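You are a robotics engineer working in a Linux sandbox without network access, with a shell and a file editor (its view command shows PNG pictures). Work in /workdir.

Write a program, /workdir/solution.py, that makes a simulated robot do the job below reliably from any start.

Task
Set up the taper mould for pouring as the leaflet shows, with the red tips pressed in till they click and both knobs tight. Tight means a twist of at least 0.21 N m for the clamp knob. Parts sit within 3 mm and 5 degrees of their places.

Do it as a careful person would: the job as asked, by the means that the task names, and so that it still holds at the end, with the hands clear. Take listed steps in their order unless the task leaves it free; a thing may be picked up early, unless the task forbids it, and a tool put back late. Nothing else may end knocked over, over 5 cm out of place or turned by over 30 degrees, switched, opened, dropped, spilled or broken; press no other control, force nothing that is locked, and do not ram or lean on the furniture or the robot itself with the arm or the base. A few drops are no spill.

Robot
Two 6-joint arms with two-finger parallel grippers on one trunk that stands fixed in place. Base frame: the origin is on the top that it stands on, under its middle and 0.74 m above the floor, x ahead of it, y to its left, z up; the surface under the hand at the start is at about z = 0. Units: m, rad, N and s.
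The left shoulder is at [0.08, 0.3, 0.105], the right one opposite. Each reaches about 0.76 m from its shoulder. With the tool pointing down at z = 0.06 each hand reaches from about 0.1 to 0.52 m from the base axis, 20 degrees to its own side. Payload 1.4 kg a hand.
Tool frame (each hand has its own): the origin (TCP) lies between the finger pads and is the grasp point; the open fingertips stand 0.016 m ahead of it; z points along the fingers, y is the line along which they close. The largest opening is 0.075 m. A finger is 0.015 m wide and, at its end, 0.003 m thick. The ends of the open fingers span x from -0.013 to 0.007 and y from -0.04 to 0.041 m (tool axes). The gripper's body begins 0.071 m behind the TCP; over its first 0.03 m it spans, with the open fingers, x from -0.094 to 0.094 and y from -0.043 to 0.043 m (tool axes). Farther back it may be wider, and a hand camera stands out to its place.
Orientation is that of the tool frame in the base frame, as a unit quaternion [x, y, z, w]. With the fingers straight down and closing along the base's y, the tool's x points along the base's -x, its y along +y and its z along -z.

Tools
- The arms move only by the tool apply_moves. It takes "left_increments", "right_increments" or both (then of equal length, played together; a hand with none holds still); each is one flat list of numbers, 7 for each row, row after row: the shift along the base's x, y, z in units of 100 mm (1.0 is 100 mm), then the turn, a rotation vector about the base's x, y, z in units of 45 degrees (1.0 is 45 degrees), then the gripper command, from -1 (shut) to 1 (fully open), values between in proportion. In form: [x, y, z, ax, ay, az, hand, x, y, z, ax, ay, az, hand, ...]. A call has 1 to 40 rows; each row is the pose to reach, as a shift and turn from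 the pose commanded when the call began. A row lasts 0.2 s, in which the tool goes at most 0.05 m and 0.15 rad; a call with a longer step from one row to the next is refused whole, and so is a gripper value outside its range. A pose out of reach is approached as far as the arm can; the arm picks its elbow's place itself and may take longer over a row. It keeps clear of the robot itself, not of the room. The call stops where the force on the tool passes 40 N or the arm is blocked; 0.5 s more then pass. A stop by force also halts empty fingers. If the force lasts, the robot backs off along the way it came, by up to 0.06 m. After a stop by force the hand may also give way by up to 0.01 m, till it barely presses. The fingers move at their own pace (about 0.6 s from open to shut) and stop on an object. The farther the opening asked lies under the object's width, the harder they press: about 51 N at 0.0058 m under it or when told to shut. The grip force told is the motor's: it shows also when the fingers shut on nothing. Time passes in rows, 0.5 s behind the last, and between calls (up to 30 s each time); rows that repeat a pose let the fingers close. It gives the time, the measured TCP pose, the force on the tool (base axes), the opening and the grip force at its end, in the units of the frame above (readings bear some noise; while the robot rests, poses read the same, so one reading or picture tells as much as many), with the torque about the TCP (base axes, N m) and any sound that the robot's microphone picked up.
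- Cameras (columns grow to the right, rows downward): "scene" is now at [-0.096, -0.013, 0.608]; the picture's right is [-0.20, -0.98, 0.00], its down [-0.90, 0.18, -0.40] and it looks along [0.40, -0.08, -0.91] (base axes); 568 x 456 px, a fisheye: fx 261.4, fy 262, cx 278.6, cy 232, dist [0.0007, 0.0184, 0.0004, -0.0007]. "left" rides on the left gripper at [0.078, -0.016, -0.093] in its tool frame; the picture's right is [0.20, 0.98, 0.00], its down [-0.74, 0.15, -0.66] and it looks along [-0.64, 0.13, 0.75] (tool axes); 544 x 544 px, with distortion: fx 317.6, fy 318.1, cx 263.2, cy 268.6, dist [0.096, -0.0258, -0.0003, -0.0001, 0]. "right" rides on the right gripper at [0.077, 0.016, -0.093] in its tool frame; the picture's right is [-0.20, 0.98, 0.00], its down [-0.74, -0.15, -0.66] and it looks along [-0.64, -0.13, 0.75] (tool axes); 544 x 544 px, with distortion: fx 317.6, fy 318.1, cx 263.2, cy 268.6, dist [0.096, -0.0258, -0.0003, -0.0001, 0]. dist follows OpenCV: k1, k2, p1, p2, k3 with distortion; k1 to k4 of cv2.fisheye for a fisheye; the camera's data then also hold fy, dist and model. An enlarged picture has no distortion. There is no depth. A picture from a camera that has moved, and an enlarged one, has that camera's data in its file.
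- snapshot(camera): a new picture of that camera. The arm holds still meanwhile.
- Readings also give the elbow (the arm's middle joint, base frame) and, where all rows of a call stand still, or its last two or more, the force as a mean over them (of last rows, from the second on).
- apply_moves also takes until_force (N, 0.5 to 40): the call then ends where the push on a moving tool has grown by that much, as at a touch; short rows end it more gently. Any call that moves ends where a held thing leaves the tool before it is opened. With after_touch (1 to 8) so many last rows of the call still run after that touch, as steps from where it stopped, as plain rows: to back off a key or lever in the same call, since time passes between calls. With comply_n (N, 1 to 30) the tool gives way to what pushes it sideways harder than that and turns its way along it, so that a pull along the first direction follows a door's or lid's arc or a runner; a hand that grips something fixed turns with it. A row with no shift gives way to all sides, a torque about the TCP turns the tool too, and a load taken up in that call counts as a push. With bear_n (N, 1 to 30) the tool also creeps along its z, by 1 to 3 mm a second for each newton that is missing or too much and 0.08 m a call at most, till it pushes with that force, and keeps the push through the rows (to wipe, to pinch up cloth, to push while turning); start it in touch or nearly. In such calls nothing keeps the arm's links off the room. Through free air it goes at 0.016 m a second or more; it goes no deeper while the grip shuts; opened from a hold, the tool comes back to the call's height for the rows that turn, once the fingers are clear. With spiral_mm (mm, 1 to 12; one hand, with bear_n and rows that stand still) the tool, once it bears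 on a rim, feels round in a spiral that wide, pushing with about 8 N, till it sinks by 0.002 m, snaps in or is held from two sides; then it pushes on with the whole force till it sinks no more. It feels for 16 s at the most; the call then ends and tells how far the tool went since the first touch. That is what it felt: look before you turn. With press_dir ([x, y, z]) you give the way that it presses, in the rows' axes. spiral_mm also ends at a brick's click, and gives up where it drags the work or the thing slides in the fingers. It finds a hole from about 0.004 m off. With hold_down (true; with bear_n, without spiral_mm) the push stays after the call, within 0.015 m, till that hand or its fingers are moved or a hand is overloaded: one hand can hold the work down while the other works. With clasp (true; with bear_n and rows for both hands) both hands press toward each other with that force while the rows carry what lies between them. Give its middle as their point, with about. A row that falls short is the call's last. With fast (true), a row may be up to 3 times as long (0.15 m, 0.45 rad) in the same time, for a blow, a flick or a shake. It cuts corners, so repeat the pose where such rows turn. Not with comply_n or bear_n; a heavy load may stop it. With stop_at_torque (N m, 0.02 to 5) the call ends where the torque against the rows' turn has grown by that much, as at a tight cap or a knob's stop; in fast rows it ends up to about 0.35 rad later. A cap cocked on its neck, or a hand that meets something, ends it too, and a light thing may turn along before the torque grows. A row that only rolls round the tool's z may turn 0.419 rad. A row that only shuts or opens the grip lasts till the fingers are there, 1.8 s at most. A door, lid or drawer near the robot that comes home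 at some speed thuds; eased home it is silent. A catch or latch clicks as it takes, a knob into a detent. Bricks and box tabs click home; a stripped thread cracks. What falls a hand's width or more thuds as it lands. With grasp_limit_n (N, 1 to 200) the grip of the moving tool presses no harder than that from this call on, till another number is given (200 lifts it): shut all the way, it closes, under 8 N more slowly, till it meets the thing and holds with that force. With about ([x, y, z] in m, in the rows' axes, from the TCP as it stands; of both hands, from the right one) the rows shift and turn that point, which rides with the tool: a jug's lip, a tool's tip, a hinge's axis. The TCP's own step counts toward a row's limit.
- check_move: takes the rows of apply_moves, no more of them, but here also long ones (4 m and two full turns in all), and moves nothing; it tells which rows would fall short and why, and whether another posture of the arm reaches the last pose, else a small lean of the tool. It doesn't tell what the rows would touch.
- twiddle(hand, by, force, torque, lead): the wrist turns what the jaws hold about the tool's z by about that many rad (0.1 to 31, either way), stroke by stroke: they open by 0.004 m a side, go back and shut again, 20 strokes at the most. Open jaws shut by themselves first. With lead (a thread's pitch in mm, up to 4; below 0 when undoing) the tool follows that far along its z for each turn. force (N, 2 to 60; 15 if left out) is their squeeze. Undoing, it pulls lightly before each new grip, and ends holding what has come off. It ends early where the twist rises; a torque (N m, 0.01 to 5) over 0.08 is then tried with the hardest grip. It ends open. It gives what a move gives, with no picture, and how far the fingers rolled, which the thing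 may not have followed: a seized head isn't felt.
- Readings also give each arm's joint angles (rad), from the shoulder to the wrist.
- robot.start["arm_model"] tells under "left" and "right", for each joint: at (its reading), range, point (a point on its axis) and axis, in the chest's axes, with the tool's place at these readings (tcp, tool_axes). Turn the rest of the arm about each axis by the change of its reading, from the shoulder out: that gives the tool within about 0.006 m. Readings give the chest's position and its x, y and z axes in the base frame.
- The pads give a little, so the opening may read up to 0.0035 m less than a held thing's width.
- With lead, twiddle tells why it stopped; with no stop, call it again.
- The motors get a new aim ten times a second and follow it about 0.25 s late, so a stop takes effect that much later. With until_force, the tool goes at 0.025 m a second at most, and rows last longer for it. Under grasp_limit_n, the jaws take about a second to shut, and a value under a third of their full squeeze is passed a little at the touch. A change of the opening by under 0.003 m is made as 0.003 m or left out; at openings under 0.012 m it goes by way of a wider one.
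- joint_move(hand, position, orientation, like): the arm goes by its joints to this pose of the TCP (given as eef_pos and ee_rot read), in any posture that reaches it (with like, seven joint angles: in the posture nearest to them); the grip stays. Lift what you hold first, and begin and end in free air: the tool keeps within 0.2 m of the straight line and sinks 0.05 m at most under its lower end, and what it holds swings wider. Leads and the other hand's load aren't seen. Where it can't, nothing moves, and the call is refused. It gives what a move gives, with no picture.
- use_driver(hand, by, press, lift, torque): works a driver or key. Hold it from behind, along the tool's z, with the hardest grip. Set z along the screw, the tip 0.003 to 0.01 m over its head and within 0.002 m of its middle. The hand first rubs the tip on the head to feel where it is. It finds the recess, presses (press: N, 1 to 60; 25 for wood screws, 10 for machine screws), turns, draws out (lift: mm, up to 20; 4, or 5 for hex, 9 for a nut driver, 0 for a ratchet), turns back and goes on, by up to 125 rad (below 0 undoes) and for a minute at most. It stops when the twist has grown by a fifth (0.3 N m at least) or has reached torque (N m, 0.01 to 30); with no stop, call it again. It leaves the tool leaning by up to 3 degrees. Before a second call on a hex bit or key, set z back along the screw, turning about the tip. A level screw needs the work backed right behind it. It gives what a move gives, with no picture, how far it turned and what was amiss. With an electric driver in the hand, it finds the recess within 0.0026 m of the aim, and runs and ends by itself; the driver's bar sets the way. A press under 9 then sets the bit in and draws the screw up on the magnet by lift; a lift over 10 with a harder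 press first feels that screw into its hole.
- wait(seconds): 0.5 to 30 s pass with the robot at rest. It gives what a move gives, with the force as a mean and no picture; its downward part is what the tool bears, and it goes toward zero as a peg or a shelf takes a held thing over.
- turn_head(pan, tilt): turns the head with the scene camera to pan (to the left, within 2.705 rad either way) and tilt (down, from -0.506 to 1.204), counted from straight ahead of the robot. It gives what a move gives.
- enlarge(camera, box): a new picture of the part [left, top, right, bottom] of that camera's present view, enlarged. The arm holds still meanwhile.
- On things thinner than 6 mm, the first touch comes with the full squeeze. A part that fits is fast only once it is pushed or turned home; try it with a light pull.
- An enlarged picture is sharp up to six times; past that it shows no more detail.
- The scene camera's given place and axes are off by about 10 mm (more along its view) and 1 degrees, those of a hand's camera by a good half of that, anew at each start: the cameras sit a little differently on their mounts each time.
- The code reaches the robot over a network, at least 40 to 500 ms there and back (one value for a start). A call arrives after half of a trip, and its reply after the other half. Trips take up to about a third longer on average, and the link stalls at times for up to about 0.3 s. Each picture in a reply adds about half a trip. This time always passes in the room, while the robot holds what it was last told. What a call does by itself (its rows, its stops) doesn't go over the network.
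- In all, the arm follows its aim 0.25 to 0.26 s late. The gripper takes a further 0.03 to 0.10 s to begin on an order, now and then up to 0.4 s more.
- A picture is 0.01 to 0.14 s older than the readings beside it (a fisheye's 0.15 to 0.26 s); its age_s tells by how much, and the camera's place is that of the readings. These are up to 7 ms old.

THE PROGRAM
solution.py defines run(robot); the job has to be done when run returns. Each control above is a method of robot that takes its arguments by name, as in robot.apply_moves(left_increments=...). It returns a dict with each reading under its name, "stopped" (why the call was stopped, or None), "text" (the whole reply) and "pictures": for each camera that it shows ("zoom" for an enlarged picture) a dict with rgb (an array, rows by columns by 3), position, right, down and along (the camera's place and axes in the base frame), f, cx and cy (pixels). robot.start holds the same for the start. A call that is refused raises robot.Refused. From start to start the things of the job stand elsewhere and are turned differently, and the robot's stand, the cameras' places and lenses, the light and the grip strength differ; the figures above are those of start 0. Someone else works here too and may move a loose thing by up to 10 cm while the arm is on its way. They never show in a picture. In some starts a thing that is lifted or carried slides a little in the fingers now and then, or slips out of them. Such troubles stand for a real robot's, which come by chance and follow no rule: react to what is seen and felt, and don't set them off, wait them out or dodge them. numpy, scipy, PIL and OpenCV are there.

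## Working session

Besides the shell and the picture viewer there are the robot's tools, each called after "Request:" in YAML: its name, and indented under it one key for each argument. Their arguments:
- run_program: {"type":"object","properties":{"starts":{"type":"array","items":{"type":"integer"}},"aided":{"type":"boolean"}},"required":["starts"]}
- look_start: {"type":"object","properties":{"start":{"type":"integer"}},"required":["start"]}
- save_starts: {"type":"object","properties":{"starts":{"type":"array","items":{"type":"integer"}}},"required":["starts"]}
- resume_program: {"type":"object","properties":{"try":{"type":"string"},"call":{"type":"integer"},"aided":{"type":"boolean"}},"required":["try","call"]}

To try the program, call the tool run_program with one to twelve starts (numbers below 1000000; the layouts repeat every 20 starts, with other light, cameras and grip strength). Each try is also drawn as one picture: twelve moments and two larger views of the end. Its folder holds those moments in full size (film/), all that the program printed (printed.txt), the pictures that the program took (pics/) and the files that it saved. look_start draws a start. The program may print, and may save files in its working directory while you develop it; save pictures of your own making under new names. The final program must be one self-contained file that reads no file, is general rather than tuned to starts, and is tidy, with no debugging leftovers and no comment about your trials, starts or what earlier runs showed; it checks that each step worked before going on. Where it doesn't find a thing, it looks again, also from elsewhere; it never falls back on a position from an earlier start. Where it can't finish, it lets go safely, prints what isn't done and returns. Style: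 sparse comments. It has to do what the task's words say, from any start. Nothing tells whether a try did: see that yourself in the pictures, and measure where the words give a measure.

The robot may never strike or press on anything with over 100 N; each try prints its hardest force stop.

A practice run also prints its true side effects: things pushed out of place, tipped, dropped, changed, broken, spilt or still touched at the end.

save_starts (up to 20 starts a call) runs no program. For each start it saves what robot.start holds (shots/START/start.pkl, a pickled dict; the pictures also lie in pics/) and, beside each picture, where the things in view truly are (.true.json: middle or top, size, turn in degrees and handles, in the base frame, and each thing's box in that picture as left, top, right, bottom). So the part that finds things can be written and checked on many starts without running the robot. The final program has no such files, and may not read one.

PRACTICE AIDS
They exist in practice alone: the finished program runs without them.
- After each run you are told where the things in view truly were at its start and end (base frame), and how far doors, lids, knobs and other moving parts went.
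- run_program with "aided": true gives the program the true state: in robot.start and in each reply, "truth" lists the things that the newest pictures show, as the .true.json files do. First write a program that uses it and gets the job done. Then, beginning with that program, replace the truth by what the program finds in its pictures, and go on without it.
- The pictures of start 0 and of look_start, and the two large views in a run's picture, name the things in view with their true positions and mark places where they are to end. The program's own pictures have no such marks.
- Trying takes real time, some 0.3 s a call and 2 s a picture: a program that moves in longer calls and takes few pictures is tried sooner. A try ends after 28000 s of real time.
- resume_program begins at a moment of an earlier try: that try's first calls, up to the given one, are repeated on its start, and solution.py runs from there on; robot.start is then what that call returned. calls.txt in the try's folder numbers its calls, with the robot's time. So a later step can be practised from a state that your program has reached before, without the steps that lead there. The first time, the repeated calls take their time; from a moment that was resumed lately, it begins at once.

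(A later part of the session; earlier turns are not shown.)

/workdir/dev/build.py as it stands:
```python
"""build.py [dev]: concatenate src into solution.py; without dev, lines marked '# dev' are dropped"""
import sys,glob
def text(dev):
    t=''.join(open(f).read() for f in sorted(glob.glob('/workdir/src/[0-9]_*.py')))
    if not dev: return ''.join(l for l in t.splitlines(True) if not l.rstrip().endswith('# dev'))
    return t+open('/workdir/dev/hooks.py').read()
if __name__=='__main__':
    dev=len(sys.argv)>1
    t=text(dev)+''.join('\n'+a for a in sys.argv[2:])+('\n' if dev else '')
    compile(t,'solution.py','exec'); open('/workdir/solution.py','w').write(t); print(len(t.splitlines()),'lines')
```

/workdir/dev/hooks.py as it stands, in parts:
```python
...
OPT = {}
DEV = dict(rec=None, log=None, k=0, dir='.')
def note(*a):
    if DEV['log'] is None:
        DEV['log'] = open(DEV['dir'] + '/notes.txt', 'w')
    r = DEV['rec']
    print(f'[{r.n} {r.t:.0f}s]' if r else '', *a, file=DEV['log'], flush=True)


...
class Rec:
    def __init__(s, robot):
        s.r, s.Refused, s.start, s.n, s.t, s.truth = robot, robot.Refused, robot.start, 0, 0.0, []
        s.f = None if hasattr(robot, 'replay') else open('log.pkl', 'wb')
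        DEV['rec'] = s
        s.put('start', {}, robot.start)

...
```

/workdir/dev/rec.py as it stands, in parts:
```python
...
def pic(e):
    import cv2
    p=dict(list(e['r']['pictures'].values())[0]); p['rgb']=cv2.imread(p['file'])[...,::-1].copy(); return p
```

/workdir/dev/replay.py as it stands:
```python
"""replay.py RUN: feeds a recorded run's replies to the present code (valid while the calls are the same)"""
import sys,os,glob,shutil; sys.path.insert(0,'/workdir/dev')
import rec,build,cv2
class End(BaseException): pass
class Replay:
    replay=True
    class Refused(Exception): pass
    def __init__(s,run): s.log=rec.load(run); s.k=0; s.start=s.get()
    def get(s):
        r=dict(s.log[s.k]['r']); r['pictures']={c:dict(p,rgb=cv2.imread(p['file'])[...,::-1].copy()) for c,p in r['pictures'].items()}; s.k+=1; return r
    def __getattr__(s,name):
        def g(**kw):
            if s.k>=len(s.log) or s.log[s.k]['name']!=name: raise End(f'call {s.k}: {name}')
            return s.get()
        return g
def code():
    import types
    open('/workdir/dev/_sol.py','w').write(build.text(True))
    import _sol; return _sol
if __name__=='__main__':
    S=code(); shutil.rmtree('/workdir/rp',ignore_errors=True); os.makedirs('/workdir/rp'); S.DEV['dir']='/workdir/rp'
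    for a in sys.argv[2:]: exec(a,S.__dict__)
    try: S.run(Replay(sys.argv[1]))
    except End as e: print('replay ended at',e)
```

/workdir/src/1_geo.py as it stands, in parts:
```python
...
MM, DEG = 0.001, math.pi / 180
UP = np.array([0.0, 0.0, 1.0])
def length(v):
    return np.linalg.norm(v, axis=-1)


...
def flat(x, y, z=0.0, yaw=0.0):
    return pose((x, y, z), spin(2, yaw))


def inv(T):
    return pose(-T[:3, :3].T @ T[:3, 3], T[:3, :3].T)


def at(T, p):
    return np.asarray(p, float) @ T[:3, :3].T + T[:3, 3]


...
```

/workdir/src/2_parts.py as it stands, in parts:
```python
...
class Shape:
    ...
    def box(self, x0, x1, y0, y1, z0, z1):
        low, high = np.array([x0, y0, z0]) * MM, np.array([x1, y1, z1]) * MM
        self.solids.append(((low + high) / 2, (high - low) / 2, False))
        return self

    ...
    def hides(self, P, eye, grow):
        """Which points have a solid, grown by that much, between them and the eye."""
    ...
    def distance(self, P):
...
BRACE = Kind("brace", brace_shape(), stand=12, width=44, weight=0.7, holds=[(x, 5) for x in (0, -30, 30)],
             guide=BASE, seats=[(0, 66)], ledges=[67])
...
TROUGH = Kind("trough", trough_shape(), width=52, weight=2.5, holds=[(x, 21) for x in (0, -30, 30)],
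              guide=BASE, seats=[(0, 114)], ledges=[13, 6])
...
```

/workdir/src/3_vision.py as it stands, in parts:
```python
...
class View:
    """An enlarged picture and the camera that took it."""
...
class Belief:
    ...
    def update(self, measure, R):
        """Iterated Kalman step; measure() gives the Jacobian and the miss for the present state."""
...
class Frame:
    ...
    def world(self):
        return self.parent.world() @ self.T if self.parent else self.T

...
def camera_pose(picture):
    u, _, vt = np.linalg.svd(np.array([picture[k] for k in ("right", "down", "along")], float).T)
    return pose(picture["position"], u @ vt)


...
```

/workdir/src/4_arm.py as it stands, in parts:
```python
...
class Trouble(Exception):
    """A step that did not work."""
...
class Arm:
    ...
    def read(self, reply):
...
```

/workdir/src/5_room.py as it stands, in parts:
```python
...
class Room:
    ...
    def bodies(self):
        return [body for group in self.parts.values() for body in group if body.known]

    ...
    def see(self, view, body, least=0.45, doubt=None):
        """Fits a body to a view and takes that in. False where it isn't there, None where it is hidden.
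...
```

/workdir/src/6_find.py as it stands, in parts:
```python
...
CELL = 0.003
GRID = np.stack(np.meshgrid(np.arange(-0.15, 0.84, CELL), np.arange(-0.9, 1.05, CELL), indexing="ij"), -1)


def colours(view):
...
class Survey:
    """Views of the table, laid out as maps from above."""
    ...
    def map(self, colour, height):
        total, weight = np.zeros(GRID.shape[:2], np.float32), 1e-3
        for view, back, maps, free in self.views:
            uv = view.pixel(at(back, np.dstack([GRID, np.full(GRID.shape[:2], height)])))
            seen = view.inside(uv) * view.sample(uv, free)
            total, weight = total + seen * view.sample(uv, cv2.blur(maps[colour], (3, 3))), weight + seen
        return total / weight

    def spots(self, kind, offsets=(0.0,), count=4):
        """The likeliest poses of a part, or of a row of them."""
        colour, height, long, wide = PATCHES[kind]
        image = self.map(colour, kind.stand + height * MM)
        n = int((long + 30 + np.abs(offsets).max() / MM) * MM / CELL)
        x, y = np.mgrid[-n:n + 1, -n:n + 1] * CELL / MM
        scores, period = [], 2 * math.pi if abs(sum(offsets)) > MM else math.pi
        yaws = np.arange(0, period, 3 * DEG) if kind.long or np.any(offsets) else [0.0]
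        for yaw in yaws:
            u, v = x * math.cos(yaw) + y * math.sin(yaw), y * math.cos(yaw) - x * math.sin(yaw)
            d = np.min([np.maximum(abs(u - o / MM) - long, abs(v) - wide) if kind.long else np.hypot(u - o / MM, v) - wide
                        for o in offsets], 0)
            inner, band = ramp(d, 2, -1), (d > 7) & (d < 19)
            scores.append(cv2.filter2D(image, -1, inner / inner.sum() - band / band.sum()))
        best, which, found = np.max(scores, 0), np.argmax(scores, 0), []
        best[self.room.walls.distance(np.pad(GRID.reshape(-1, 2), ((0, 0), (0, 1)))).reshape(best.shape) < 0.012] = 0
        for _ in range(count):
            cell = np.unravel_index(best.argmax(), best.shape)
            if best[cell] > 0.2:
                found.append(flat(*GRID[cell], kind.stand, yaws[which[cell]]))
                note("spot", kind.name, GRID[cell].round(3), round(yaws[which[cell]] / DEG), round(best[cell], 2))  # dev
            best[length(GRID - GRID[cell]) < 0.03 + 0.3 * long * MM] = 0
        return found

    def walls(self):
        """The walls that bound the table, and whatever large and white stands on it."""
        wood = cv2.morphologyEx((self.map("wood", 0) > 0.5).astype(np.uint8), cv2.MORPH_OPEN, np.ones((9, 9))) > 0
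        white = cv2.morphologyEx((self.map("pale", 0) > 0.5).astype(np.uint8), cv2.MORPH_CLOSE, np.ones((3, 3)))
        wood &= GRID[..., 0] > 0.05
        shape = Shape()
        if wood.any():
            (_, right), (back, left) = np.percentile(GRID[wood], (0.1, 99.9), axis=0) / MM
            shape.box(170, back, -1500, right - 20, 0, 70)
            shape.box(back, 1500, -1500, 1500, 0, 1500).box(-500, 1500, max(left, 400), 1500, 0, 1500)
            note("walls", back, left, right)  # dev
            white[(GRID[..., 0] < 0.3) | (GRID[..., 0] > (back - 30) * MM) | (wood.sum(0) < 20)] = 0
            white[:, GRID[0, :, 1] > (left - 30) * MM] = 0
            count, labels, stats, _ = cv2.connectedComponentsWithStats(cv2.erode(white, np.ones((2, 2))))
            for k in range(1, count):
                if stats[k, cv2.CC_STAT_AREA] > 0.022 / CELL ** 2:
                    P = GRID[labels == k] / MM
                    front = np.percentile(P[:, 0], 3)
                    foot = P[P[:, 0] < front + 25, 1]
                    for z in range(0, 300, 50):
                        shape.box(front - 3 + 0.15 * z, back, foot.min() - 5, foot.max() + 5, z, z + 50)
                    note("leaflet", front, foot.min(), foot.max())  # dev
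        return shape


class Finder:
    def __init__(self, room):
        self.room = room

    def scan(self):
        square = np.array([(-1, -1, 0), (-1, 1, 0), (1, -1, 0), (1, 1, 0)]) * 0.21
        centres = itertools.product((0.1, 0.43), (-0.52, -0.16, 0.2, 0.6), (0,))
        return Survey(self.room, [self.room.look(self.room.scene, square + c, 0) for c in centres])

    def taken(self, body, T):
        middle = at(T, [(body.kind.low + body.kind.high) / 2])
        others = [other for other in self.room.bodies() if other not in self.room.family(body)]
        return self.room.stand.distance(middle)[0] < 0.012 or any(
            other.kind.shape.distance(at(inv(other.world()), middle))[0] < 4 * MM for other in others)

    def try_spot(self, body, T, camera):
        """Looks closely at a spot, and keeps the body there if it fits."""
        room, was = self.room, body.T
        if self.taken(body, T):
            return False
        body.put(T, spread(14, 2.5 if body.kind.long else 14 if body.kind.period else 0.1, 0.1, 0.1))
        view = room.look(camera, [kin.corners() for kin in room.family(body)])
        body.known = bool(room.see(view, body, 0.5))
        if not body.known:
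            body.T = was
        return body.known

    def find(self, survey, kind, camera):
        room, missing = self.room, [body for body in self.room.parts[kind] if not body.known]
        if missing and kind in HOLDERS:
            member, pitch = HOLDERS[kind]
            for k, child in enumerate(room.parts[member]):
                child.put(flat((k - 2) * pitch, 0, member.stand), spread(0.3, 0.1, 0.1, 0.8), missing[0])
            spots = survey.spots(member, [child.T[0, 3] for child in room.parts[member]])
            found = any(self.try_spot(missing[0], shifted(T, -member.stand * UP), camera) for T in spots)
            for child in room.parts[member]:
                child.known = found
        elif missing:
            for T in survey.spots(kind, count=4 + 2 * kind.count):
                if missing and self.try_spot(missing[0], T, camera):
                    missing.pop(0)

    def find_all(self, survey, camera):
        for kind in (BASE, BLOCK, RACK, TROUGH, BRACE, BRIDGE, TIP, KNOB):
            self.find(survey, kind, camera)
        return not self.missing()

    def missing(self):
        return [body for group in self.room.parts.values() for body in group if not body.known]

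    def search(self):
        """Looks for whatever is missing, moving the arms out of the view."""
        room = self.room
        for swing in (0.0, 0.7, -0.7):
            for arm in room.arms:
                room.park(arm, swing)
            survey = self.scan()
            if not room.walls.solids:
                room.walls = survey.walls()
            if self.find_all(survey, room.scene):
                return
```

```bash
cd /workdir; ls runs; cat runs/013_start10/notes.txt
```

```text
002_start0
003_start14
004_start0
005_start14
006_start14
007_start14
008_start14
009_start14
010_start0
010_start19
011_start19
012_start10
013_start0
013_start10
[12 10s] walls 675.0000000000007 888.0000000000016 -359.99999999999955
[12 10s] leaflet 396.00000000000045 294.000000000001 633.0000000000013
[12 10s] spot base [0.27 0.27] 96 0.92
[12 10s] spot base [0.26 0.35] 96 0.64
[12 10s] spot base [0.28 0.19] 96 0.6
[12 10s] spot base [0.25 0.43] 96 0.42
[12 10s] spot base [0.28 0.1 ] 96 0.37
[12 10s] spot base [0.26 0.51] 90 0.21
[13 10s]   see#1 scene base n=412 shown=1.00 share=0.98 chi=2 [-4.6  4.5 10.4] [-0.9 -0.4 -0.3]
[13 10s] spot pin [ 0.2  -0.07] 93 0.89
[13 10s] spot pin [ 0.2  -0.11] 93 0.71
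[13 10s] spot pin [ 0.2  -0.02] 93 0.71
[13 10s] spot pin [0.33 0.16] 90 0.58
[14 10s]   see#2 scene pin block n=301 shown=1.00 share=0.96 chi=4 [-1.1  4.2 -1.8] [ 0.1 -0.1  0.8]
[14 10s] spot tube [0.29 0.59] 90 0.83
[14 10s] spot tube [0.29 0.64] 90 0.69
[14 10s] spot tube [0.29 0.54] 90 0.67
[14 10s] spot tube [0.29 0.69] 90 0.53
[15 10s]   see#3 scene tube rack n=497 shown=1.00 share=0.85 chi=9 [-17.8  11.   -2.6] [-0.1  0.3 -0.3]
[15 10s] spot trough [-0.15 -0.39] 0 0.75
[15 10s] spot trough [0.47 0.23] 90 0.52
[15 10s] spot trough [-0.07 -0.39] 0 0.49
[15 10s] spot trough [0.47 0.15] 90 0.42
[15 10s] spot trough [ 0.11 -0.5 ] 60 0.42
[15 10s] spot trough [ 0.13 -0.73] 132 0.4
[16 10s]   see#4 scene trough n=276 shown=0.82 share=0.20 chi=23 [60.5 38.2 -1.1] [ 0.  -0.1 -1.3]
[17 10s]   see#5 scene trough n=326 shown=1.00 share=0.16 chi=4 [ 2.9 -0.6 -0.4] [-0.1 -0.  -1. ]
[18 10s]   see#6 scene trough n=233 shown=0.69 share=0.18 chi=6 [15.2 33.8 -0.4] [ 0.  -0.  -0.3]
[19 10s]   see#7 scene trough n=317 shown=1.00 share=0.28 chi=8 [42.5 -6.   0. ] [0.  0.  1.2]
[20 10s]   see#8 scene trough n=264 shown=0.77 share=0.05 chi=1 [3.4 2.  0.1] [0.  0.  0.1]
[21 10s]   see#9 scene trough n=315 shown=0.93 share=0.00 chi=0 [-0.8 -0.2  0. ] [-0.  0.  0.]
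[21 10s] spot brace [0.38 0.07] 90 0.44
[21 10s] spot brace [ 0.38 -0.01] 90 0.35
[21 10s] spot brace [ 0.38 -0.09] 90 0.25
[21 10s] spot brace [0.38 0.15] 93 0.25
[21 10s] spot brace [ 0.16 -0.48] 156 0.21
[22 10s]   see#10 scene brace n=289 shown=0.99 share=0.88 chi=3 [3.4 1.5 1. ] [ 0.1  0.  -0.7]
[22 10s] spot bridge [-0.02  0.34] 93 0.49
[22 10s] spot bridge [-0.01  0.28] 93 0.43
[22 10s] spot bridge [-0.02  0.41] 93 0.32
[22 10s] spot bridge [-0.01  0.21] 96 0.21
[23 10s]   see#11 scene bridge n=87 shown=0.63 share=0.93 chi=4 [15.7  0.1 -0.5] [-0.1  0.1  0.8]
[23 10s] spot tip [0.17 0.48] 0 0.88
[23 10s] spot tip [0.19 0.56] 0 0.84
[23 10s] spot tip [0.16 0.62] 0 0.81
[23 10s] spot tip [0.13 0.75] 0 0.8
[23 10s] spot tip [0.42 0.72] 0 0.79
[23 10s] spot tip [0.4 0.7] 0 0.6
[23 10s] spot tip [0.12 0.71] 0 0.45
[24 10s]   see#12 scene tip n=73 shown=1.00 share=0.86 chi=4 [-3.9 -8.6 -0.3] [ 0. -0.  0.]
[25 10s]   see#13 scene tip n=73 shown=1.00 share=0.85 chi=4 [ -5.7 -11.5  -0.2] [ 0. -0.  0.]
[26 10s]   see#14 scene tip n=73 shown=1.00 share=0.95 chi=5 [ -3.2 -11.2  -0.3] [ 0. -0.  0.]
[27 10s]   see#15 scene tip n=73 shown=1.00 share=0.92 chi=6 [ -5.  -19.3  -0.4] [ 0.  -0.   0.1]
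[28 10s]   see#16 scene tip n=73 shown=1.00 share=1.00 chi=7 [-15.5 -22.6  -0.2] [ 0. -0. -0.]
[28 10s] spot knob [0.16 0.24] 0 0.94
[28 10s] spot knob [ 0.12 -0.09] 0 0.91
[28 10s] spot knob [ 0.14 -0.32] 0 0.72
[28 10s] spot knob [0.26 0.34] 0 0.64
[28 10s] spot knob [0.25 0.42] 0 0.61
[28 10s] spot knob [-0.15 -0.44] 0 0.58
[28 10s] spot knob [0.14 0.32] 0 0.58
[28 10s] spot knob [0.04 0.3 ] 0 0.58
[29 10s]   see#17 scene knob n=64 shown=1.00 share=0.80 chi=1 [1.2 3.4 0. ] [-0.   0.  -2.3]
[30 10s]   see#18 scene knob n=64 shown=1.00 share=0.89 chi=4 [ 0.8  6.  -0. ] [ 0.  -0.   8.6]
[30 10s] travel left tries 0 cost 6 rows 6 hit 0.0
[31 26s] travel right tries 0 cost 6 rows 6 hit 0.0
[40 28s] spot trough [-0.15 -0.38] 0 0.59
[40 28s] spot trough [0.27 0.88] 0 0.54
[40 28s] spot trough [ 0.13 -0.64] 84 0.5
[40 28s] spot trough [0.47 0.24] 90 0.49
[40 28s] spot trough [-0.09 -0.6 ] 60 0.49
[40 28s] spot trough [-0.04 -0.51] 69 0.49
[41 28s]   see#19 scene trough n=329 shown=0.97 share=0.14 chi=8 [15.3 33.2 -0.5] [ 0.  -0.   1.3]
[42 28s]   see#20 scene trough n=229 shown=0.80 share=0.28 chi=9 [-40.3 -19.2   0.1] [-0.  -0.  -0.5]
[43 28s]   see#21 scene trough n=167 shown=0.49 share=0.07 chi=4 [22.  18.9  0.1] [ 0.   0.  -0.9]
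[44 28s]   see#22 scene trough n=327 shown=1.00 share=0.23 chi=4 [ 1.7 20.9 -0.1] [-0.  -0.   2.7]
[45 28s]   see#23 scene trough n=262 shown=0.77 share=0.06 chi=2 [ 1.  -4.2 -0.1] [-0.  -0.  -2.3]
[46 28s] travel left tries 0 cost 11 rows 11 hit 0.0
[47 36s] travel right tries 0 cost 11 rows 11 hit 0.0
[56 40s] spot trough [-0.15  0.88] 0 0.5
[56 40s] spot trough [0.47 0.24] 90 0.49
[56 40s] spot trough [-0.07  0.88] 39 0.44
[56 40s] spot trough [0.38 0.45] 87 0.43
[56 40s] spot trough [0.56 0.88] 0 0.43
[56 40s] spot trough [ 0.66 -0.16] 90 0.43
[57 40s]   see#24 scene trough n=214 shown=0.75 share=0.19 chi=22 [ 63.3 -16.6  -0.3] [-0.  -0.  -0.7]
[58 40s]   see#25 scene trough n=316 shown=1.00 share=0.33 chi=2 [  2.5 -15.1   0. ] [0. 0. 1.]
[59 40s]   see#26 scene trough n=274 shown=0.93 share=0.07 chi=3 [ 7.2 -3.3  0.1] [ 0.   0.  -3.4]
[60 40s]   see#27 scene trough n=336 shown=0.99 share=0.92 chi=4 [  3.9 -10.   -0.1] [-0.1  0.1 -1. ]
[60 40s]     base [266.  267.   66.3] yaw 95.8 tilt 0.1 sd [3.7 3.7 0.1] true [256. 258.  68.] -84.0 0
[60 40s]     tube rack [288.5 584.3   5. ] yaw 89.6 tilt 0.0 sd [3.7 4.2 0.1]
[60 40s]     pin block [205.1 -61.5  26. ] yaw 93.5 tilt 0.0 sd [3.6 5.  0.1]
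[60 40s]     tip [172.8 477.6  12. ] yaw -0.0 tilt 0.0 sd [3.8 3.6 0.1]
[60 40s]     tip [188.6 551.7  12. ] yaw -0.0 tilt 0.0 sd [4.1 3.6 0.1] true [178. 544.  12.] 121.0 0
[60 40s]     tip [160.3 616.8  12. ] yaw -0.0 tilt 0.0 sd [4.4 3.6 0.1]
[60 40s]     tip [125.  730.6  12. ] yaw -0.0 tilt 0.0 sd [5.  3.7 0.1] true [113. 722.  12.] -77.0 0
[60 40s]     tip [407.6 701.5  12. ] yaw -0.0 tilt 0.0 sd [4.8 4.1 0.1]
[60 40s]     brace [382.4  78.3  16.5] yaw 89.1 tilt 0.0 sd [4.  4.2 0.1] true [375.  71.  17.] -91.0 0
[60 40s]     tube [287.9 488.3  59.6] yaw 89.6 tilt 0.0 sd [3.8 3.9 0.2] true [278. 481.  60.] -90.0 0
[60 40s]     tube [288.2 536.3  59.6] yaw 89.6 tilt 0.0 sd [3.8 4.1 0.2] true [278. 529.  60.] -90.0 0
[60 40s]     tube [288.5 584.3  59.6] yaw 89.6 tilt 0.0 sd [3.8 4.2 0.1] true [278. 577.  60.] -90.0 0
[60 40s]     tube [288.8 632.3  59.6] yaw 89.6 tilt 0.0 sd [3.8 4.5 0.2] true [278. 625.  60.] -90.0 0
[60 40s]     tube [289.1 680.3  59.6] yaw 89.6 tilt 0.0 sd [3.8 4.7 0.2] true [278. 673.  60.] -90.0 0
[60 40s]     trough [390.3 450.3  14. ] yaw 86.1 tilt 0.0 sd [4.  3.8 0.1] true [381. 444.  14.] -93.0 0
[60 40s]     knob [162.4 245.5  12.5] yaw -2.2 tilt 0.0 sd [3.7 3.6 0.1]
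[60 40s]     knob [123.3 -84.8  12.5] yaw 8.6 tilt 0.0 sd [5.  3.7 0.1]
[60 40s]     bridge [-16.6 362.2   6. ] yaw 93.7 tilt 0.0 sd [4.  3.7 0.1] true [-26. 352.   6.] 94.0 0
[60 40s]     pin [ 210.6 -151.3   85. ] yaw 93.5 tilt 0.0 sd [3.6 5.5 0.2] true [ 204. -159.   85.] -86.0 1
[60 40s]     pin [ 207.9 -106.4   85. ] yaw 93.5 tilt 0.0 sd [3.6 5.3 0.2] true [ 201. -114.   85.] -86.0 1
[60 40s]     pin [205.1 -61.5  85. ] yaw 93.5 tilt 0.0 sd [3.6 5.  0.1] true [198. -70.  85.] -86.0 1
[60 40s]     pin [202.4 -16.6  85. ] yaw 93.5 tilt 0.0 sd [3.6 4.7 0.2] true [195. -25.  85.] -86.0 1
[60 40s]     pin [199.6  28.3  85. ] yaw 93.5 tilt 0.0 sd [3.6 4.5 0.2] true [192.  20.  85.] -86.0 1
```

```bash
cd /workdir/dev; cat > t_find.py <<'EOF'
from replay import *
import time
S=code(); globals().update({k:v for k,v in S.__dict__.items() if not k.startswith('__')}); DEV['dir']='/workdir/rp'; os.makedirs('/workdir/rp',exist_ok=True)
rows=[]
for run in sys.argv[2:]:
    r=Replay(run); room=Room(Rec(r)); views=[]
    for e in r.log:
        if e['name']=='apply_moves' and not views:
            for a in room.arms: a.read(e['r'])
        if e['name']=='enlarge' and len(views)<8:
            p=rec.pic(e); room.scene.T=camera_pose(p); views.append(View(p,room.scene))
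    sv=Survey(room,views); note(run); room.walls=sv.walls()
    for k in (TROUGH,BRACE): sv.spots(k,count=3)
    for v,_,maps,_ in sv.views:
        for k in range(3): maps[k]=v.soft[...,2-k]/255
    ims=[np.dstack([sv.map(k,0.01) for k in range(3)])]+[np.dstack([sv.map(c,0.01)]*3) for c in sys.argv[1].split(',')]
    rows.append(np.hstack([i[::-1,::-1][40:,30:-80] for i in ims]))
cv2.imwrite('/workdir/pics/m.png',255*np.vstack(rows))
EOF
python3 t_find.py wood,pale 013_start10 013_start0 010_start0 010_start19; cat ../rp/notes.txt
```

```text
[0 0s] walls 675.0000000000007 888.0000000000016
[0 0s] leaflet 468.0000000000005 75.00000000000084 561.0000000000011
[0 0s] spot base [0.27 0.27] 96 0.92
[0 0s] spot base [0.26 0.35] 96 0.64
[0 0s] spot tip [0.17 0.48] 0 0.88
[0 0s] spot tip [0.19 0.56] 0 0.84
[0 0s] spot tip [0.16 0.62] 0 0.81
[0 0s] spot tip [0.42 0.72] 0 0.79
[0 0s] spot tip [0.4 0.7] 0 0.6
[0 0s] spot tip [ 0.3  -0.59] 0 0.21
[0 0s] spot brace [0.38 0.07] 87 0.53
[0 0s] spot brace [ 0.38 -0.01] 90 0.39
[0 0s] spot tube [0.29 0.59] 90 0.83
[0 0s] spot tube [0.29 0.64] 90 0.69
[0 0s] spot trough [ 0.68 -0.07] 87 0.73
[0 0s] spot trough [-0.15 -0.38] 0 0.67
[0 0s] spot knob [ 0.12 -0.09] 0 0.93
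[0 0s] spot knob [0.16 0.24] 0 0.92
[0 0s] spot knob [0.26 0.34] 0 0.66
[0 0s] spot knob [ 0.24 -0.47] 0 0.66
[0 0s] spot knob [ 0.14 -0.32] 0 0.65
[0 0s] spot knob [ 0.2  -0.47] 0 0.61
[0 0s] spot knob [0.28 0.11] 0 0.61
[0 0s] spot bridge [-0.02  0.35] 93 0.43
[0 0s] spot bridge [-0.01  0.28] 93 0.43
[0 0s] spot pin [ 0.2  -0.07] 93 0.91
[0 0s] spot pin [ 0.21 -0.11] 93 0.73Traceback (most recent call last):
  File "/workdir/dev/t_find.py", line 6, in <module>
    r=Replay(run); room=Room(Rec(r)); views=[]
  File "/workdir/dev/replay.py", line 8, in __init__
    def __init__(s,run): s.log=rec.load(run); s.k=0; s.start=s.get()
                               ~~~~~~~~^^^^^
  File "/workdir/dev/rec.py", line 21, in load
    with open(d+'/log.pkl','rb') as f:
         ~~~~^^^^^^^^^^^^^^^^^^^
FileNotFoundError: [Errno 2] No such file or directory: '/workdir/runs/013_start10/log.pkl'
```

View /workdir/pics/m.png

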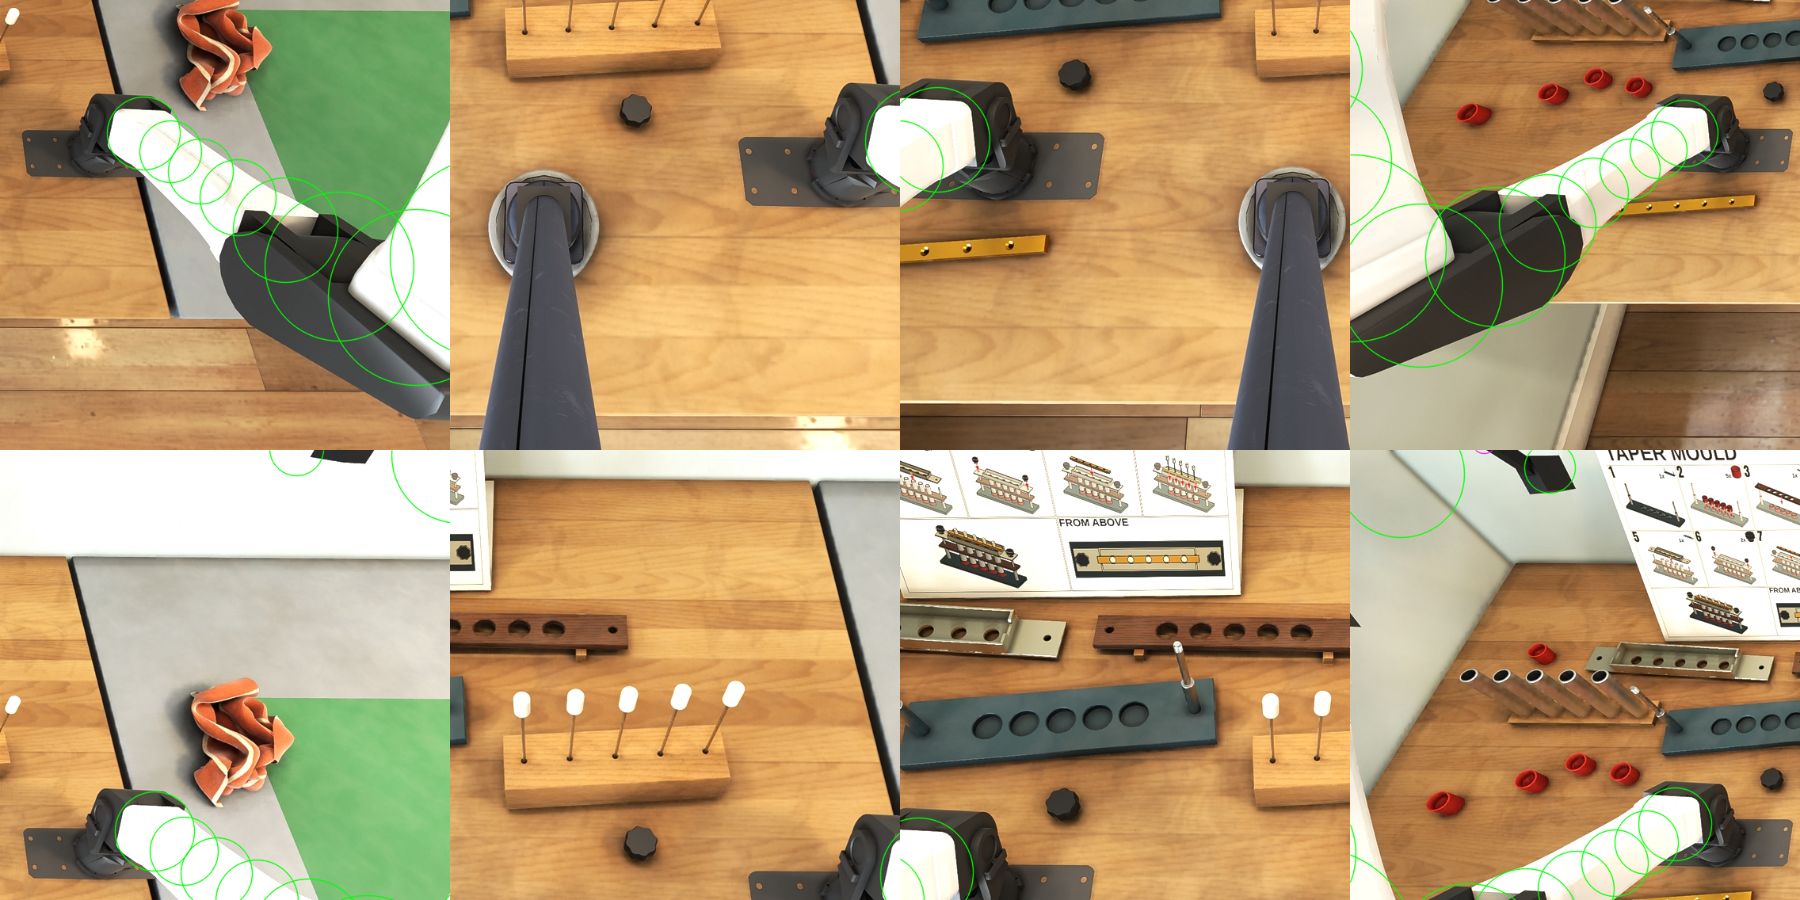

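```bash
cd /workdir/dev; sed -i "s/None if hasattr(robot, 'replay') else/None if type(robot).__name__ == 'Replay' else/" hooks.py; ls ../runs/013_start10 | head -8;  ls ../runs/013_start10/pics | head -5; cat ../runs/013_start10/pics/*5_zoom.json | head -c 600; python3 t_find.py wood,pale 012 010_start0 010_start19; cat ../rp/notes.txt
```

```text
calls.txt
cp0060.pkl
film
film.png
notes.txt
pics
printed.txt
see0001.jpg
000_left.json
000_left.png
000_right.json
000_right.png
000_scene.json
{"position": [-0.09, -0.0001, 0.6116], "right": [-0.0006, -1.0, 0.0], "down": [-0.8913, 0.0005, -0.4535], "along": [0.4535, -0.0003, -0.8913], "f": 1131.5, "cx": 154.2, "cy": 334.0, "age_s": 0.224}{"position": [-0.09, -0.0001, 0.6116], "right": [-0.0006, -1.0, 0.0], "down": [-0.8913, 0.0005, -0.4535], "along": [0.4535, -0.0003, -0.8913], "f": 891.0, "cx": 864.4, "cy": -81.4, "age_s": 0.24}{"position": [-0.09, -0.0001, 0.6116], "right": [-0.0006, -1.0, 0.0], "down": [-0.8913, 0.0005, -0.4535], "along": [0.4535, -0.0003, -0.8913], "f": 295.1, "cx": -65.0, "cy": -65.0, "age_s": 0.243}{"position":[0 0s] 012
[0 0s] walls 675.0000000000007 888.0000000000016 -359.99999999999955
[0 0s] leaflet 468.0000000000005 75.00000000000084 561.0000000000011
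[0 0s] spot trough [-0.15 -0.39] 0 0.75
[0 0s] spot trough [0.4  0.45] 84 0.56
[0 0s] spot trough [-0.07 -0.39] 0 0.5
[0 0s] spot brace [0.38 0.07] 87 0.53
[0 0s] spot brace [ 0.38 -0.01] 90 0.39
[0 0s] spot brace [0.39 0.16] 87 0.36
[0 0s] 010_start0
[0 0s] walls 678.0000000000007 384.00000000000114 -794.9999999999999
[0 0s] leaflet 491.67000000000047 -425.9999999999996 -5.999999999999228
[0 0s] spot trough [0.43 0.01] 84 0.61
[0 0s] spot trough [ 0.42 -0.07] 78 0.47
[0 0s] spot trough [-0.13  0.3 ] 93 0.44
[0 0s] spot brace [ 0.42 -0.37] 93 0.65
[0 0s] spot brace [ 0.42 -0.45] 93 0.47
[0 0s] spot brace [ 0.41 -0.29] 93 0.37
[0 0s] 010_start19
[0 0s] walls 765.0000000000008 873.0000000000015 -356.99999999999955
[0 0s] leaflet 570.0000000000006 -2.9999999999992255 429.000000000001
[0 0s] spot trough [-0.12  0.42] 0 0.52
[0 0s] spot trough [0.49 0.41] 87 0.44
[0 0s] spot trough [-0.15 -0.2 ] 90 0.44
[0 0s] spot brace [0.48 0.11] 93 0.51
[0 0s] spot brace [0.49 0.03] 93 0.39
[0 0s] spot brace [0.48 0.19] 93 0.36[ WARN:0@11.768] global loadsave.cpp:1063 imwrite_ Unsupported depth image for selected encoder is fallbacked to CV_8U.
```

View /workdir/pics/m.png

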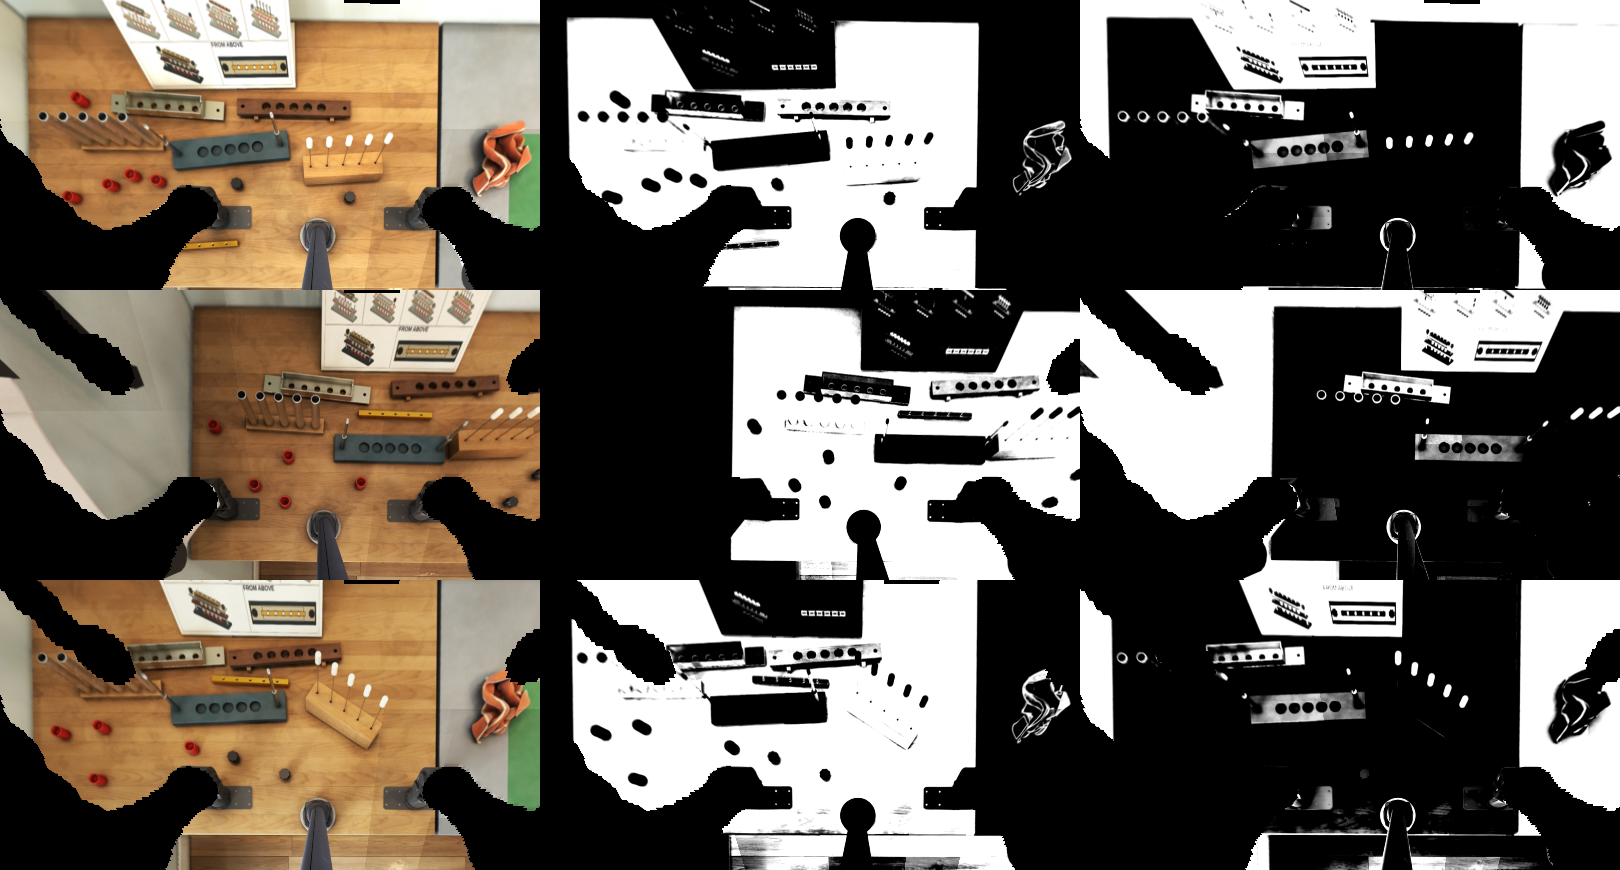

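```bash
cd /workdir; python3 - <<'EOF'
def sub(p,a,b,n=1):
    t=open(p).read(); assert t.count(a)>=1,(p,a); open(p,'w').write(t.replace(a,b))
p='src/6_find.py'
t=open(p).read(); a=t.index('    def walls(self):'); b=t.index('class Finder:')
t=t[:a]+'''    def add_walls(self):
        """The walls that bound the table, and the top beside it with what lies there."""
        wood = cv2.morphologyEx((self.map("wood", 0) > 0.5).astype(np.uint8), cv2.MORPH_OPEN, np.ones((9, 9))) > 0
        wood &= GRID[..., 0] > 0.05
        if not wood.any():
            raise Trouble("the table is not seen")
        (_, right), (back, left) = np.percentile(GRID[wood], (0.1, 99.9), axis=0) / MM
        self.room.walls.box(back, 1500, -1500, 1500, 0, 1500).box(-500, 1500, max(left, 395), 1500, 0, 1500)
        self.room.walls.box(170, back, -1500, right - 20, 0, 70).box(-500, back, -1500, right, -10, 0)
        note("walls", back, left, right)  # dev

    def add_leaflet(self):
        """Whatever large and pale stands on the table."""
        room, eye = self.room, self.room.scene.world()[:3, 3]
        pale = (self.map("pale", 0).ravel() > 0.5) & (room.walls.distance(CELLS) > 0.02) & (CELLS[:, 0] > 0.25)
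        for body in room.bodies():
            back = inv(body.world())
            pale[pale] = ~body.kind.shape.hides(at(back, CELLS[pale]), at(back, eye), 5 * MM)
        pale = cv2.erode(pale.reshape(GRID.shape[:2]).astype(np.uint8), np.ones((3, 3)))
        count, labels, stats, _ = cv2.connectedComponentsWithStats(pale)
        for k in range(1, count):
            if stats[k, cv2.CC_STAT_AREA] > 0.015 / CELL ** 2:
                P = GRID[labels == k] / MM
                front = np.percentile(P[:, 0], 2)
                foot = P[P[:, 0] < front + 30, 1]
                for z in range(0, 300, 50):
                    room.walls.box(front - 6 + 0.15 * z, front + 200, foot.min() - 8, foot.max() + 8, z, z + 50)
                note("leaflet", front, foot.min(), foot.max())  # dev


'''+t[b:]
t=t.replace('''indexing="ij"), -1)
''','''indexing="ij"), -1)
CELLS = np.pad(GRID.reshape(-1, 2), ((0, 0), (0, 1)))
''',1)
t=t.replace('self.room.walls.distance(np.pad(GRID.reshape(-1, 2), ((0, 0), (0, 1)))).reshape(best.shape) < 0.012','self.room.walls.distance(CELLS).reshape(best.shape) < 0.012')
t=t.replace('at(back, np.dstack([GRID, np.full(GRID.shape[:2], height)]))','at(back, CELLS + height * UP).reshape(*GRID.shape[:2], 3)')
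t=t.replace('count=4 + 2 * kind.count','count=9 + kind.count')
t=t.replace('''            best[length(GRID - GRID[cell]) < 0.03 + 0.3 * long * MM] = 0
''','''            P = at(inv(flat(*GRID[cell], 0, yaws[which[cell]])), CELLS)[:, :2]
            best[(length(P / [0.03 + 0.7 * long * MM, 0.036]) < 1).reshape(best.shape)] = 0
''')
t=t.replace('body.known = bool(room.see(view, body, 0.5))','body.known = bool(room.see(view, body, 0.55)) and not self.taken(body, body.T)')
t=t.replace('''            if not room.walls.solids:
                room.walls = survey.walls()
            if self.find_all(survey, room.scene):
                return
''','''            first = not room.walls.solids
            if first:
                survey.add_walls()
            self.find_all(survey, room.scene)
            if first:
                survey.add_leaflet()
            if not self.missing():
                return
''')
t=t.replace('''            self.find(survey, kind, camera)
        return not self.missing()
''','''            self.find(survey, kind, camera)
''')
t=t.replace('''round(best[cell], 2))  # dev''','''round(best[cell], 2)) if OPT.get("spots") else 0  # dev''')
open(p,'w').write(t)
EOF
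python3 dev/build.py dev "OPT=dict(until='tube')"
```

```text
1590 lines
```

Request:
run_program:
  starts: [14]
  aided: true

```text
start 14: the program ran to its end; ended at 64 s after 42 calls; force stops 0; side effects: mould tip is still touched; picture: runs/014_start14/film.png
truly, at the start (base frame, m): mould base middle [0.318, 0.047, 0.068], turned -84.0 degrees; mould tube middle [0.392, 0.48, 0.06], turned -90.0 degrees; wick pin middle [0.362, -0.198, 0.085], turned -88.0 degrees; mould tube middle [0.392, 0.432, 0.06], turned -90.0 degrees; wick pin middle [0.363, -0.243, 0.085], turned -88.0 degrees; mould tube middle [0.392, 0.384, 0.06], turned -90.0 degrees; wick pin middle [0.364, -0.288, 0.085], turned -88.0 degrees; mould tube middle [0.392, 0.336, 0.06], turned -90.0 degrees; wick pin middle [0.366, -0.332, 0.085], turned -88.0 degrees; mould tube middle [0.391, 0.288, 0.06], turned -90.0 degrees; wick pin middle [0.367, -0.377, 0.085], turned -88.0 degrees; tube brace middle [0.483, -0.175, 0.017], turned -94.0 degrees; pouring trough middle [0.491, 0.226, 0.014], turned -89.0 degrees; wick bridge middle [0.408, 0.052, 0.006], turned -90.0 degrees; mould tip middle [0.293, 0.309, 0.012], turned 172.0 degrees; mould tip middle [0.201, 0.367, 0.012], turned 1.0 degrees
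truly, at the end (base frame, m): mould base middle [0.318, 0.047, 0.068], turned -84.0 degrees; mould tube middle [0.392, 0.48, 0.06], turned -90.0 degrees; wick pin middle [0.362, -0.198, 0.085], turned -88.0 degrees; mould tube middle [0.392, 0.432, 0.06], turned -90.0 degrees; wick pin middle [0.363, -0.243, 0.085], turned -88.0 degrees; mould tube middle [0.392, 0.384, 0.06], turned -90.0 degrees; wick pin middle [0.364, -0.288, 0.085], turned -88.0 degrees; mould tube middle [0.392, 0.336, 0.06], turned -90.0 degrees; wick pin middle [0.366, -0.332, 0.085], turned -88.0 degrees; mould tube middle [0.391, 0.288, 0.06], turned -90.0 degrees; wick pin middle [0.367, -0.377, 0.085], turned -88.0 degrees; tube brace middle [0.483, -0.175, 0.017], turned -94.0 degrees; pouring trough middle [0.491, 0.226, 0.014], turned -89.0 degrees; wick bridge middle [0.408, 0.052, 0.006], turned -90.0 degrees; mould tip middle [0.293, 0.309, 0.012], turned 172.0 degrees; mould tip middle [0.328, 0.504, 0.012], turned -122.0 degrees
Not done: the tip is not gripped
```

```bash
cd /workdir; cat runs/014_start14/notes.txt | grep -v '\]     \(pin\|tube \[\)' | cut -c1-200 | head -130
```

```text
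[12 10s] walls 750.0000000000008 675.0000000000015 -563.9999999999997
[13 10s]   see#1 scene base n=415 shown=1.00 share=0.95 chi=1 [ 0.2  5.6 11.1] [ 0.2 -0.3  0. ]
[14 10s]   see#2 scene pin block n=305 shown=1.00 share=0.98 chi=6 [ 6.3  6.4 -2.8] [ 0.3 -0.2  2.3]
[15 10s]   see#3 scene tube rack n=498 shown=1.00 share=0.85 chi=10 [-12.6  -0.7  -2.6] [-0.1  0.3 -0.2]
[16 10s]   see#4 scene trough n=287 shown=0.91 share=0.92 chi=7 [-4.1  8.  -0.1] [-0.1  0.1  3.7]
[17 10s]   see#5 scene brace n=276 shown=0.94 share=0.78 chi=5 [-1.4 -3.2  0.7] [ 0.  -0.1 -1.1]
[18 10s]   see#6 scene bridge n=138 shown=1.00 share=0.94 chi=1 [-2.8 -4.2  0.1] [0.  0.  0.1]
[19 10s]   see#7 scene tip n=73 shown=1.00 share=0.92 chi=5 [ 4.4 -1.5 -0.1] [ 0. -0.  0.]
[20 10s]   see#8 scene tip n=73 shown=1.00 share=0.89 chi=2 [ 5.3 -6.6 -0.3] [ 0. -0. -0.]
[21 10s]   see#9 scene tip n=73 shown=1.00 share=0.84 chi=4 [ 1.2 -6.8 -0.2] [ 0. -0. -0.]
[22 10s]   see#10 scene tip n=73 shown=1.00 share=0.83 chi=5 [ -0.9 -11.9  -0.3] [ 0. -0. -0.]
[23 10s]   see#11 scene tip n=73 shown=1.00 share=0.90 chi=5 [ -4.7 -16.2  -0.3] [ 0. -0.  0.]
[24 10s]   see#12 scene knob n=63 shown=1.00 share=0.80 chi=2 [ 2.9  6.5 -0. ] [ 0.   0.  15.4]
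[25 10s]   see#13 scene knob n=64 shown=1.00 share=1.00 chi=3 [ 7.   1.  -0.1] [-0.  -0.  15.2]
[25 10s] leaflet 567.0000000000006 -182.99999999999937 249.00000000000088
[25 10s]     base [324.7  49.9  66.3] yaw 95.8 tilt 0.0 sd [3.6 3.7 0.1] true [318.  47.  68.] -84.0 0
[25 10s]     tube rack [396. 385.   5.] yaw 89.7 tilt 0.1 sd [3.8 4.3 0.1]
[25 10s]     tip [189.1  52.5  12. ] yaw -0.0 tilt 0.0 sd [3.7 3.7 0.1]
[25 10s]     tip [205.4 368.3  12. ] yaw -0.0 tilt 0.0 sd [4.2 3.7 0.1]
[25 10s]     tip [298.  310.3  12. ] yaw -0.0 tilt 0.0 sd [4.  3.6 0.1] true [293. 309.  12.] 172.0 0
[25 10s]     tip [332.1 505.6  12. ] yaw -0.0 tilt 0.0 sd [4.9 3.7 0.1] true [328. 504.  12.] -122.0 0
[25 10s]     tip [394.3 542.2  12. ] yaw -0.0 tilt 0.0 sd [5.1 3.8 0.1]
[25 10s]     brace [ 487.5 -172.    16.5] yaw 85.9 tilt 0.1 sd [4.2 4.4 0.1] true [ 483. -175.   17.] -94.0 0
[25 10s]     trough [495.2 227.7  14. ] yaw 90.5 tilt 0.1 sd [4.1 3.8 0.1] true [491. 226.  14.] -89.0 0
[25 10s]     knob [ 224.1 -165.2   12.5] yaw 15.4 tilt 0.0 sd [4.4 3.8 0.1]
[25 10s]     knob [132.5  45.9  12.5] yaw 15.2 tilt 0.0 sd [3.7 3.8 0.1]
[25 10s]     bridge [413.4  54.5   6. ] yaw 90.1 tilt 0.0 sd [3.8 3.7 0.1] true [408.  52.   6.] -90.0 0
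[25 10s] ==== PLAN tip left cost 6.0 lean 0 0.08
[25 10s] travel left tries 0 cost 16 rows 16 hit 0.0
[27 27s]   see#14 left base n=258 shown=0.63 share=0.88 chi=6 [-17.4   6.4  -5.5] [-0.8  0.2 -1.1]
[27 27s] travel left tries 0 cost 18 rows 18 hit 0.0
[29 32s]   see#15 left base n=313 shown=0.77 share=0.96 chi=7 [ 7.3 -3.  -6. ] [-1.2 -0.7  0.6]
[29 32s] travel left tries 0 cost 34 rows 34 hit 0.0
[31 40s]   see#16 left base n=324 shown=0.79 share=0.91 chi=10 [-1.5 -0.6  1.7] [0.2 0.6 0.1]
[31 40s] travel left tries 0 cost 14 rows 14 hit 0.0
[33 44s]   see#17 left base n=337 shown=0.92 share=0.89 chi=5 [ 1.9  1.1 -1.8] [-0.1 -0.3  0. ]
[33 44s] travel left tries 0 cost 15 rows 15 hit 0.0
[35 49s]   see#18 left base n=305 shown=0.75 share=0.91 chi=8 [-2.2 -1.4  2.1] [-0.3  0.3 -0.1]
[35 49s] travel left tries 0 cost 17 rows 15 hit 0.0
[37 53s]   see#19 left base n=259 shown=0.62 share=0.90 chi=5 [ 1.3  0.8 -1.1] [ 0.3 -0.2 -0.1]
[37 53s] calibrated left [-1.33 -0.18  0.35  0.53 -1.28 -0.06] [  83.77  -11.48 -102.36]
[37 53s]     base [317.   48.5  66.3] yaw 96.1 tilt 0.1 sd [1.9 2.2 0.1] true [318.  47.  68.] -84.0 0
[37 53s] travel left tries 0 cost 35 rows 34 hit 0.0
[39 61s]   see#20 left tip n=73 shown=1.00 share=0.44 chi=6 [-4.5  3.  -0.4] [-0. -0. -0.]
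[39 61s]   see#21 left tip n=73 shown=1.00 share=0.60 chi=4 [-5.1  3.7 -1.1] [-0.   0.1  0. ]
[39 61s]     tip [378.8 544.1  12. ] yaw 0.0 tilt 0.0 sd [2.  2.6 0.1]
[41 63s]   see#22 left tip n=73 shown=1.00 share=0.42 chi=1 [-0.1  0.4 -0.3] [-0.  0.  0.]
[41 63s] at grip [-0.82 -0.34 -0.62]
[42 64s] shut 22.9 60.0
```

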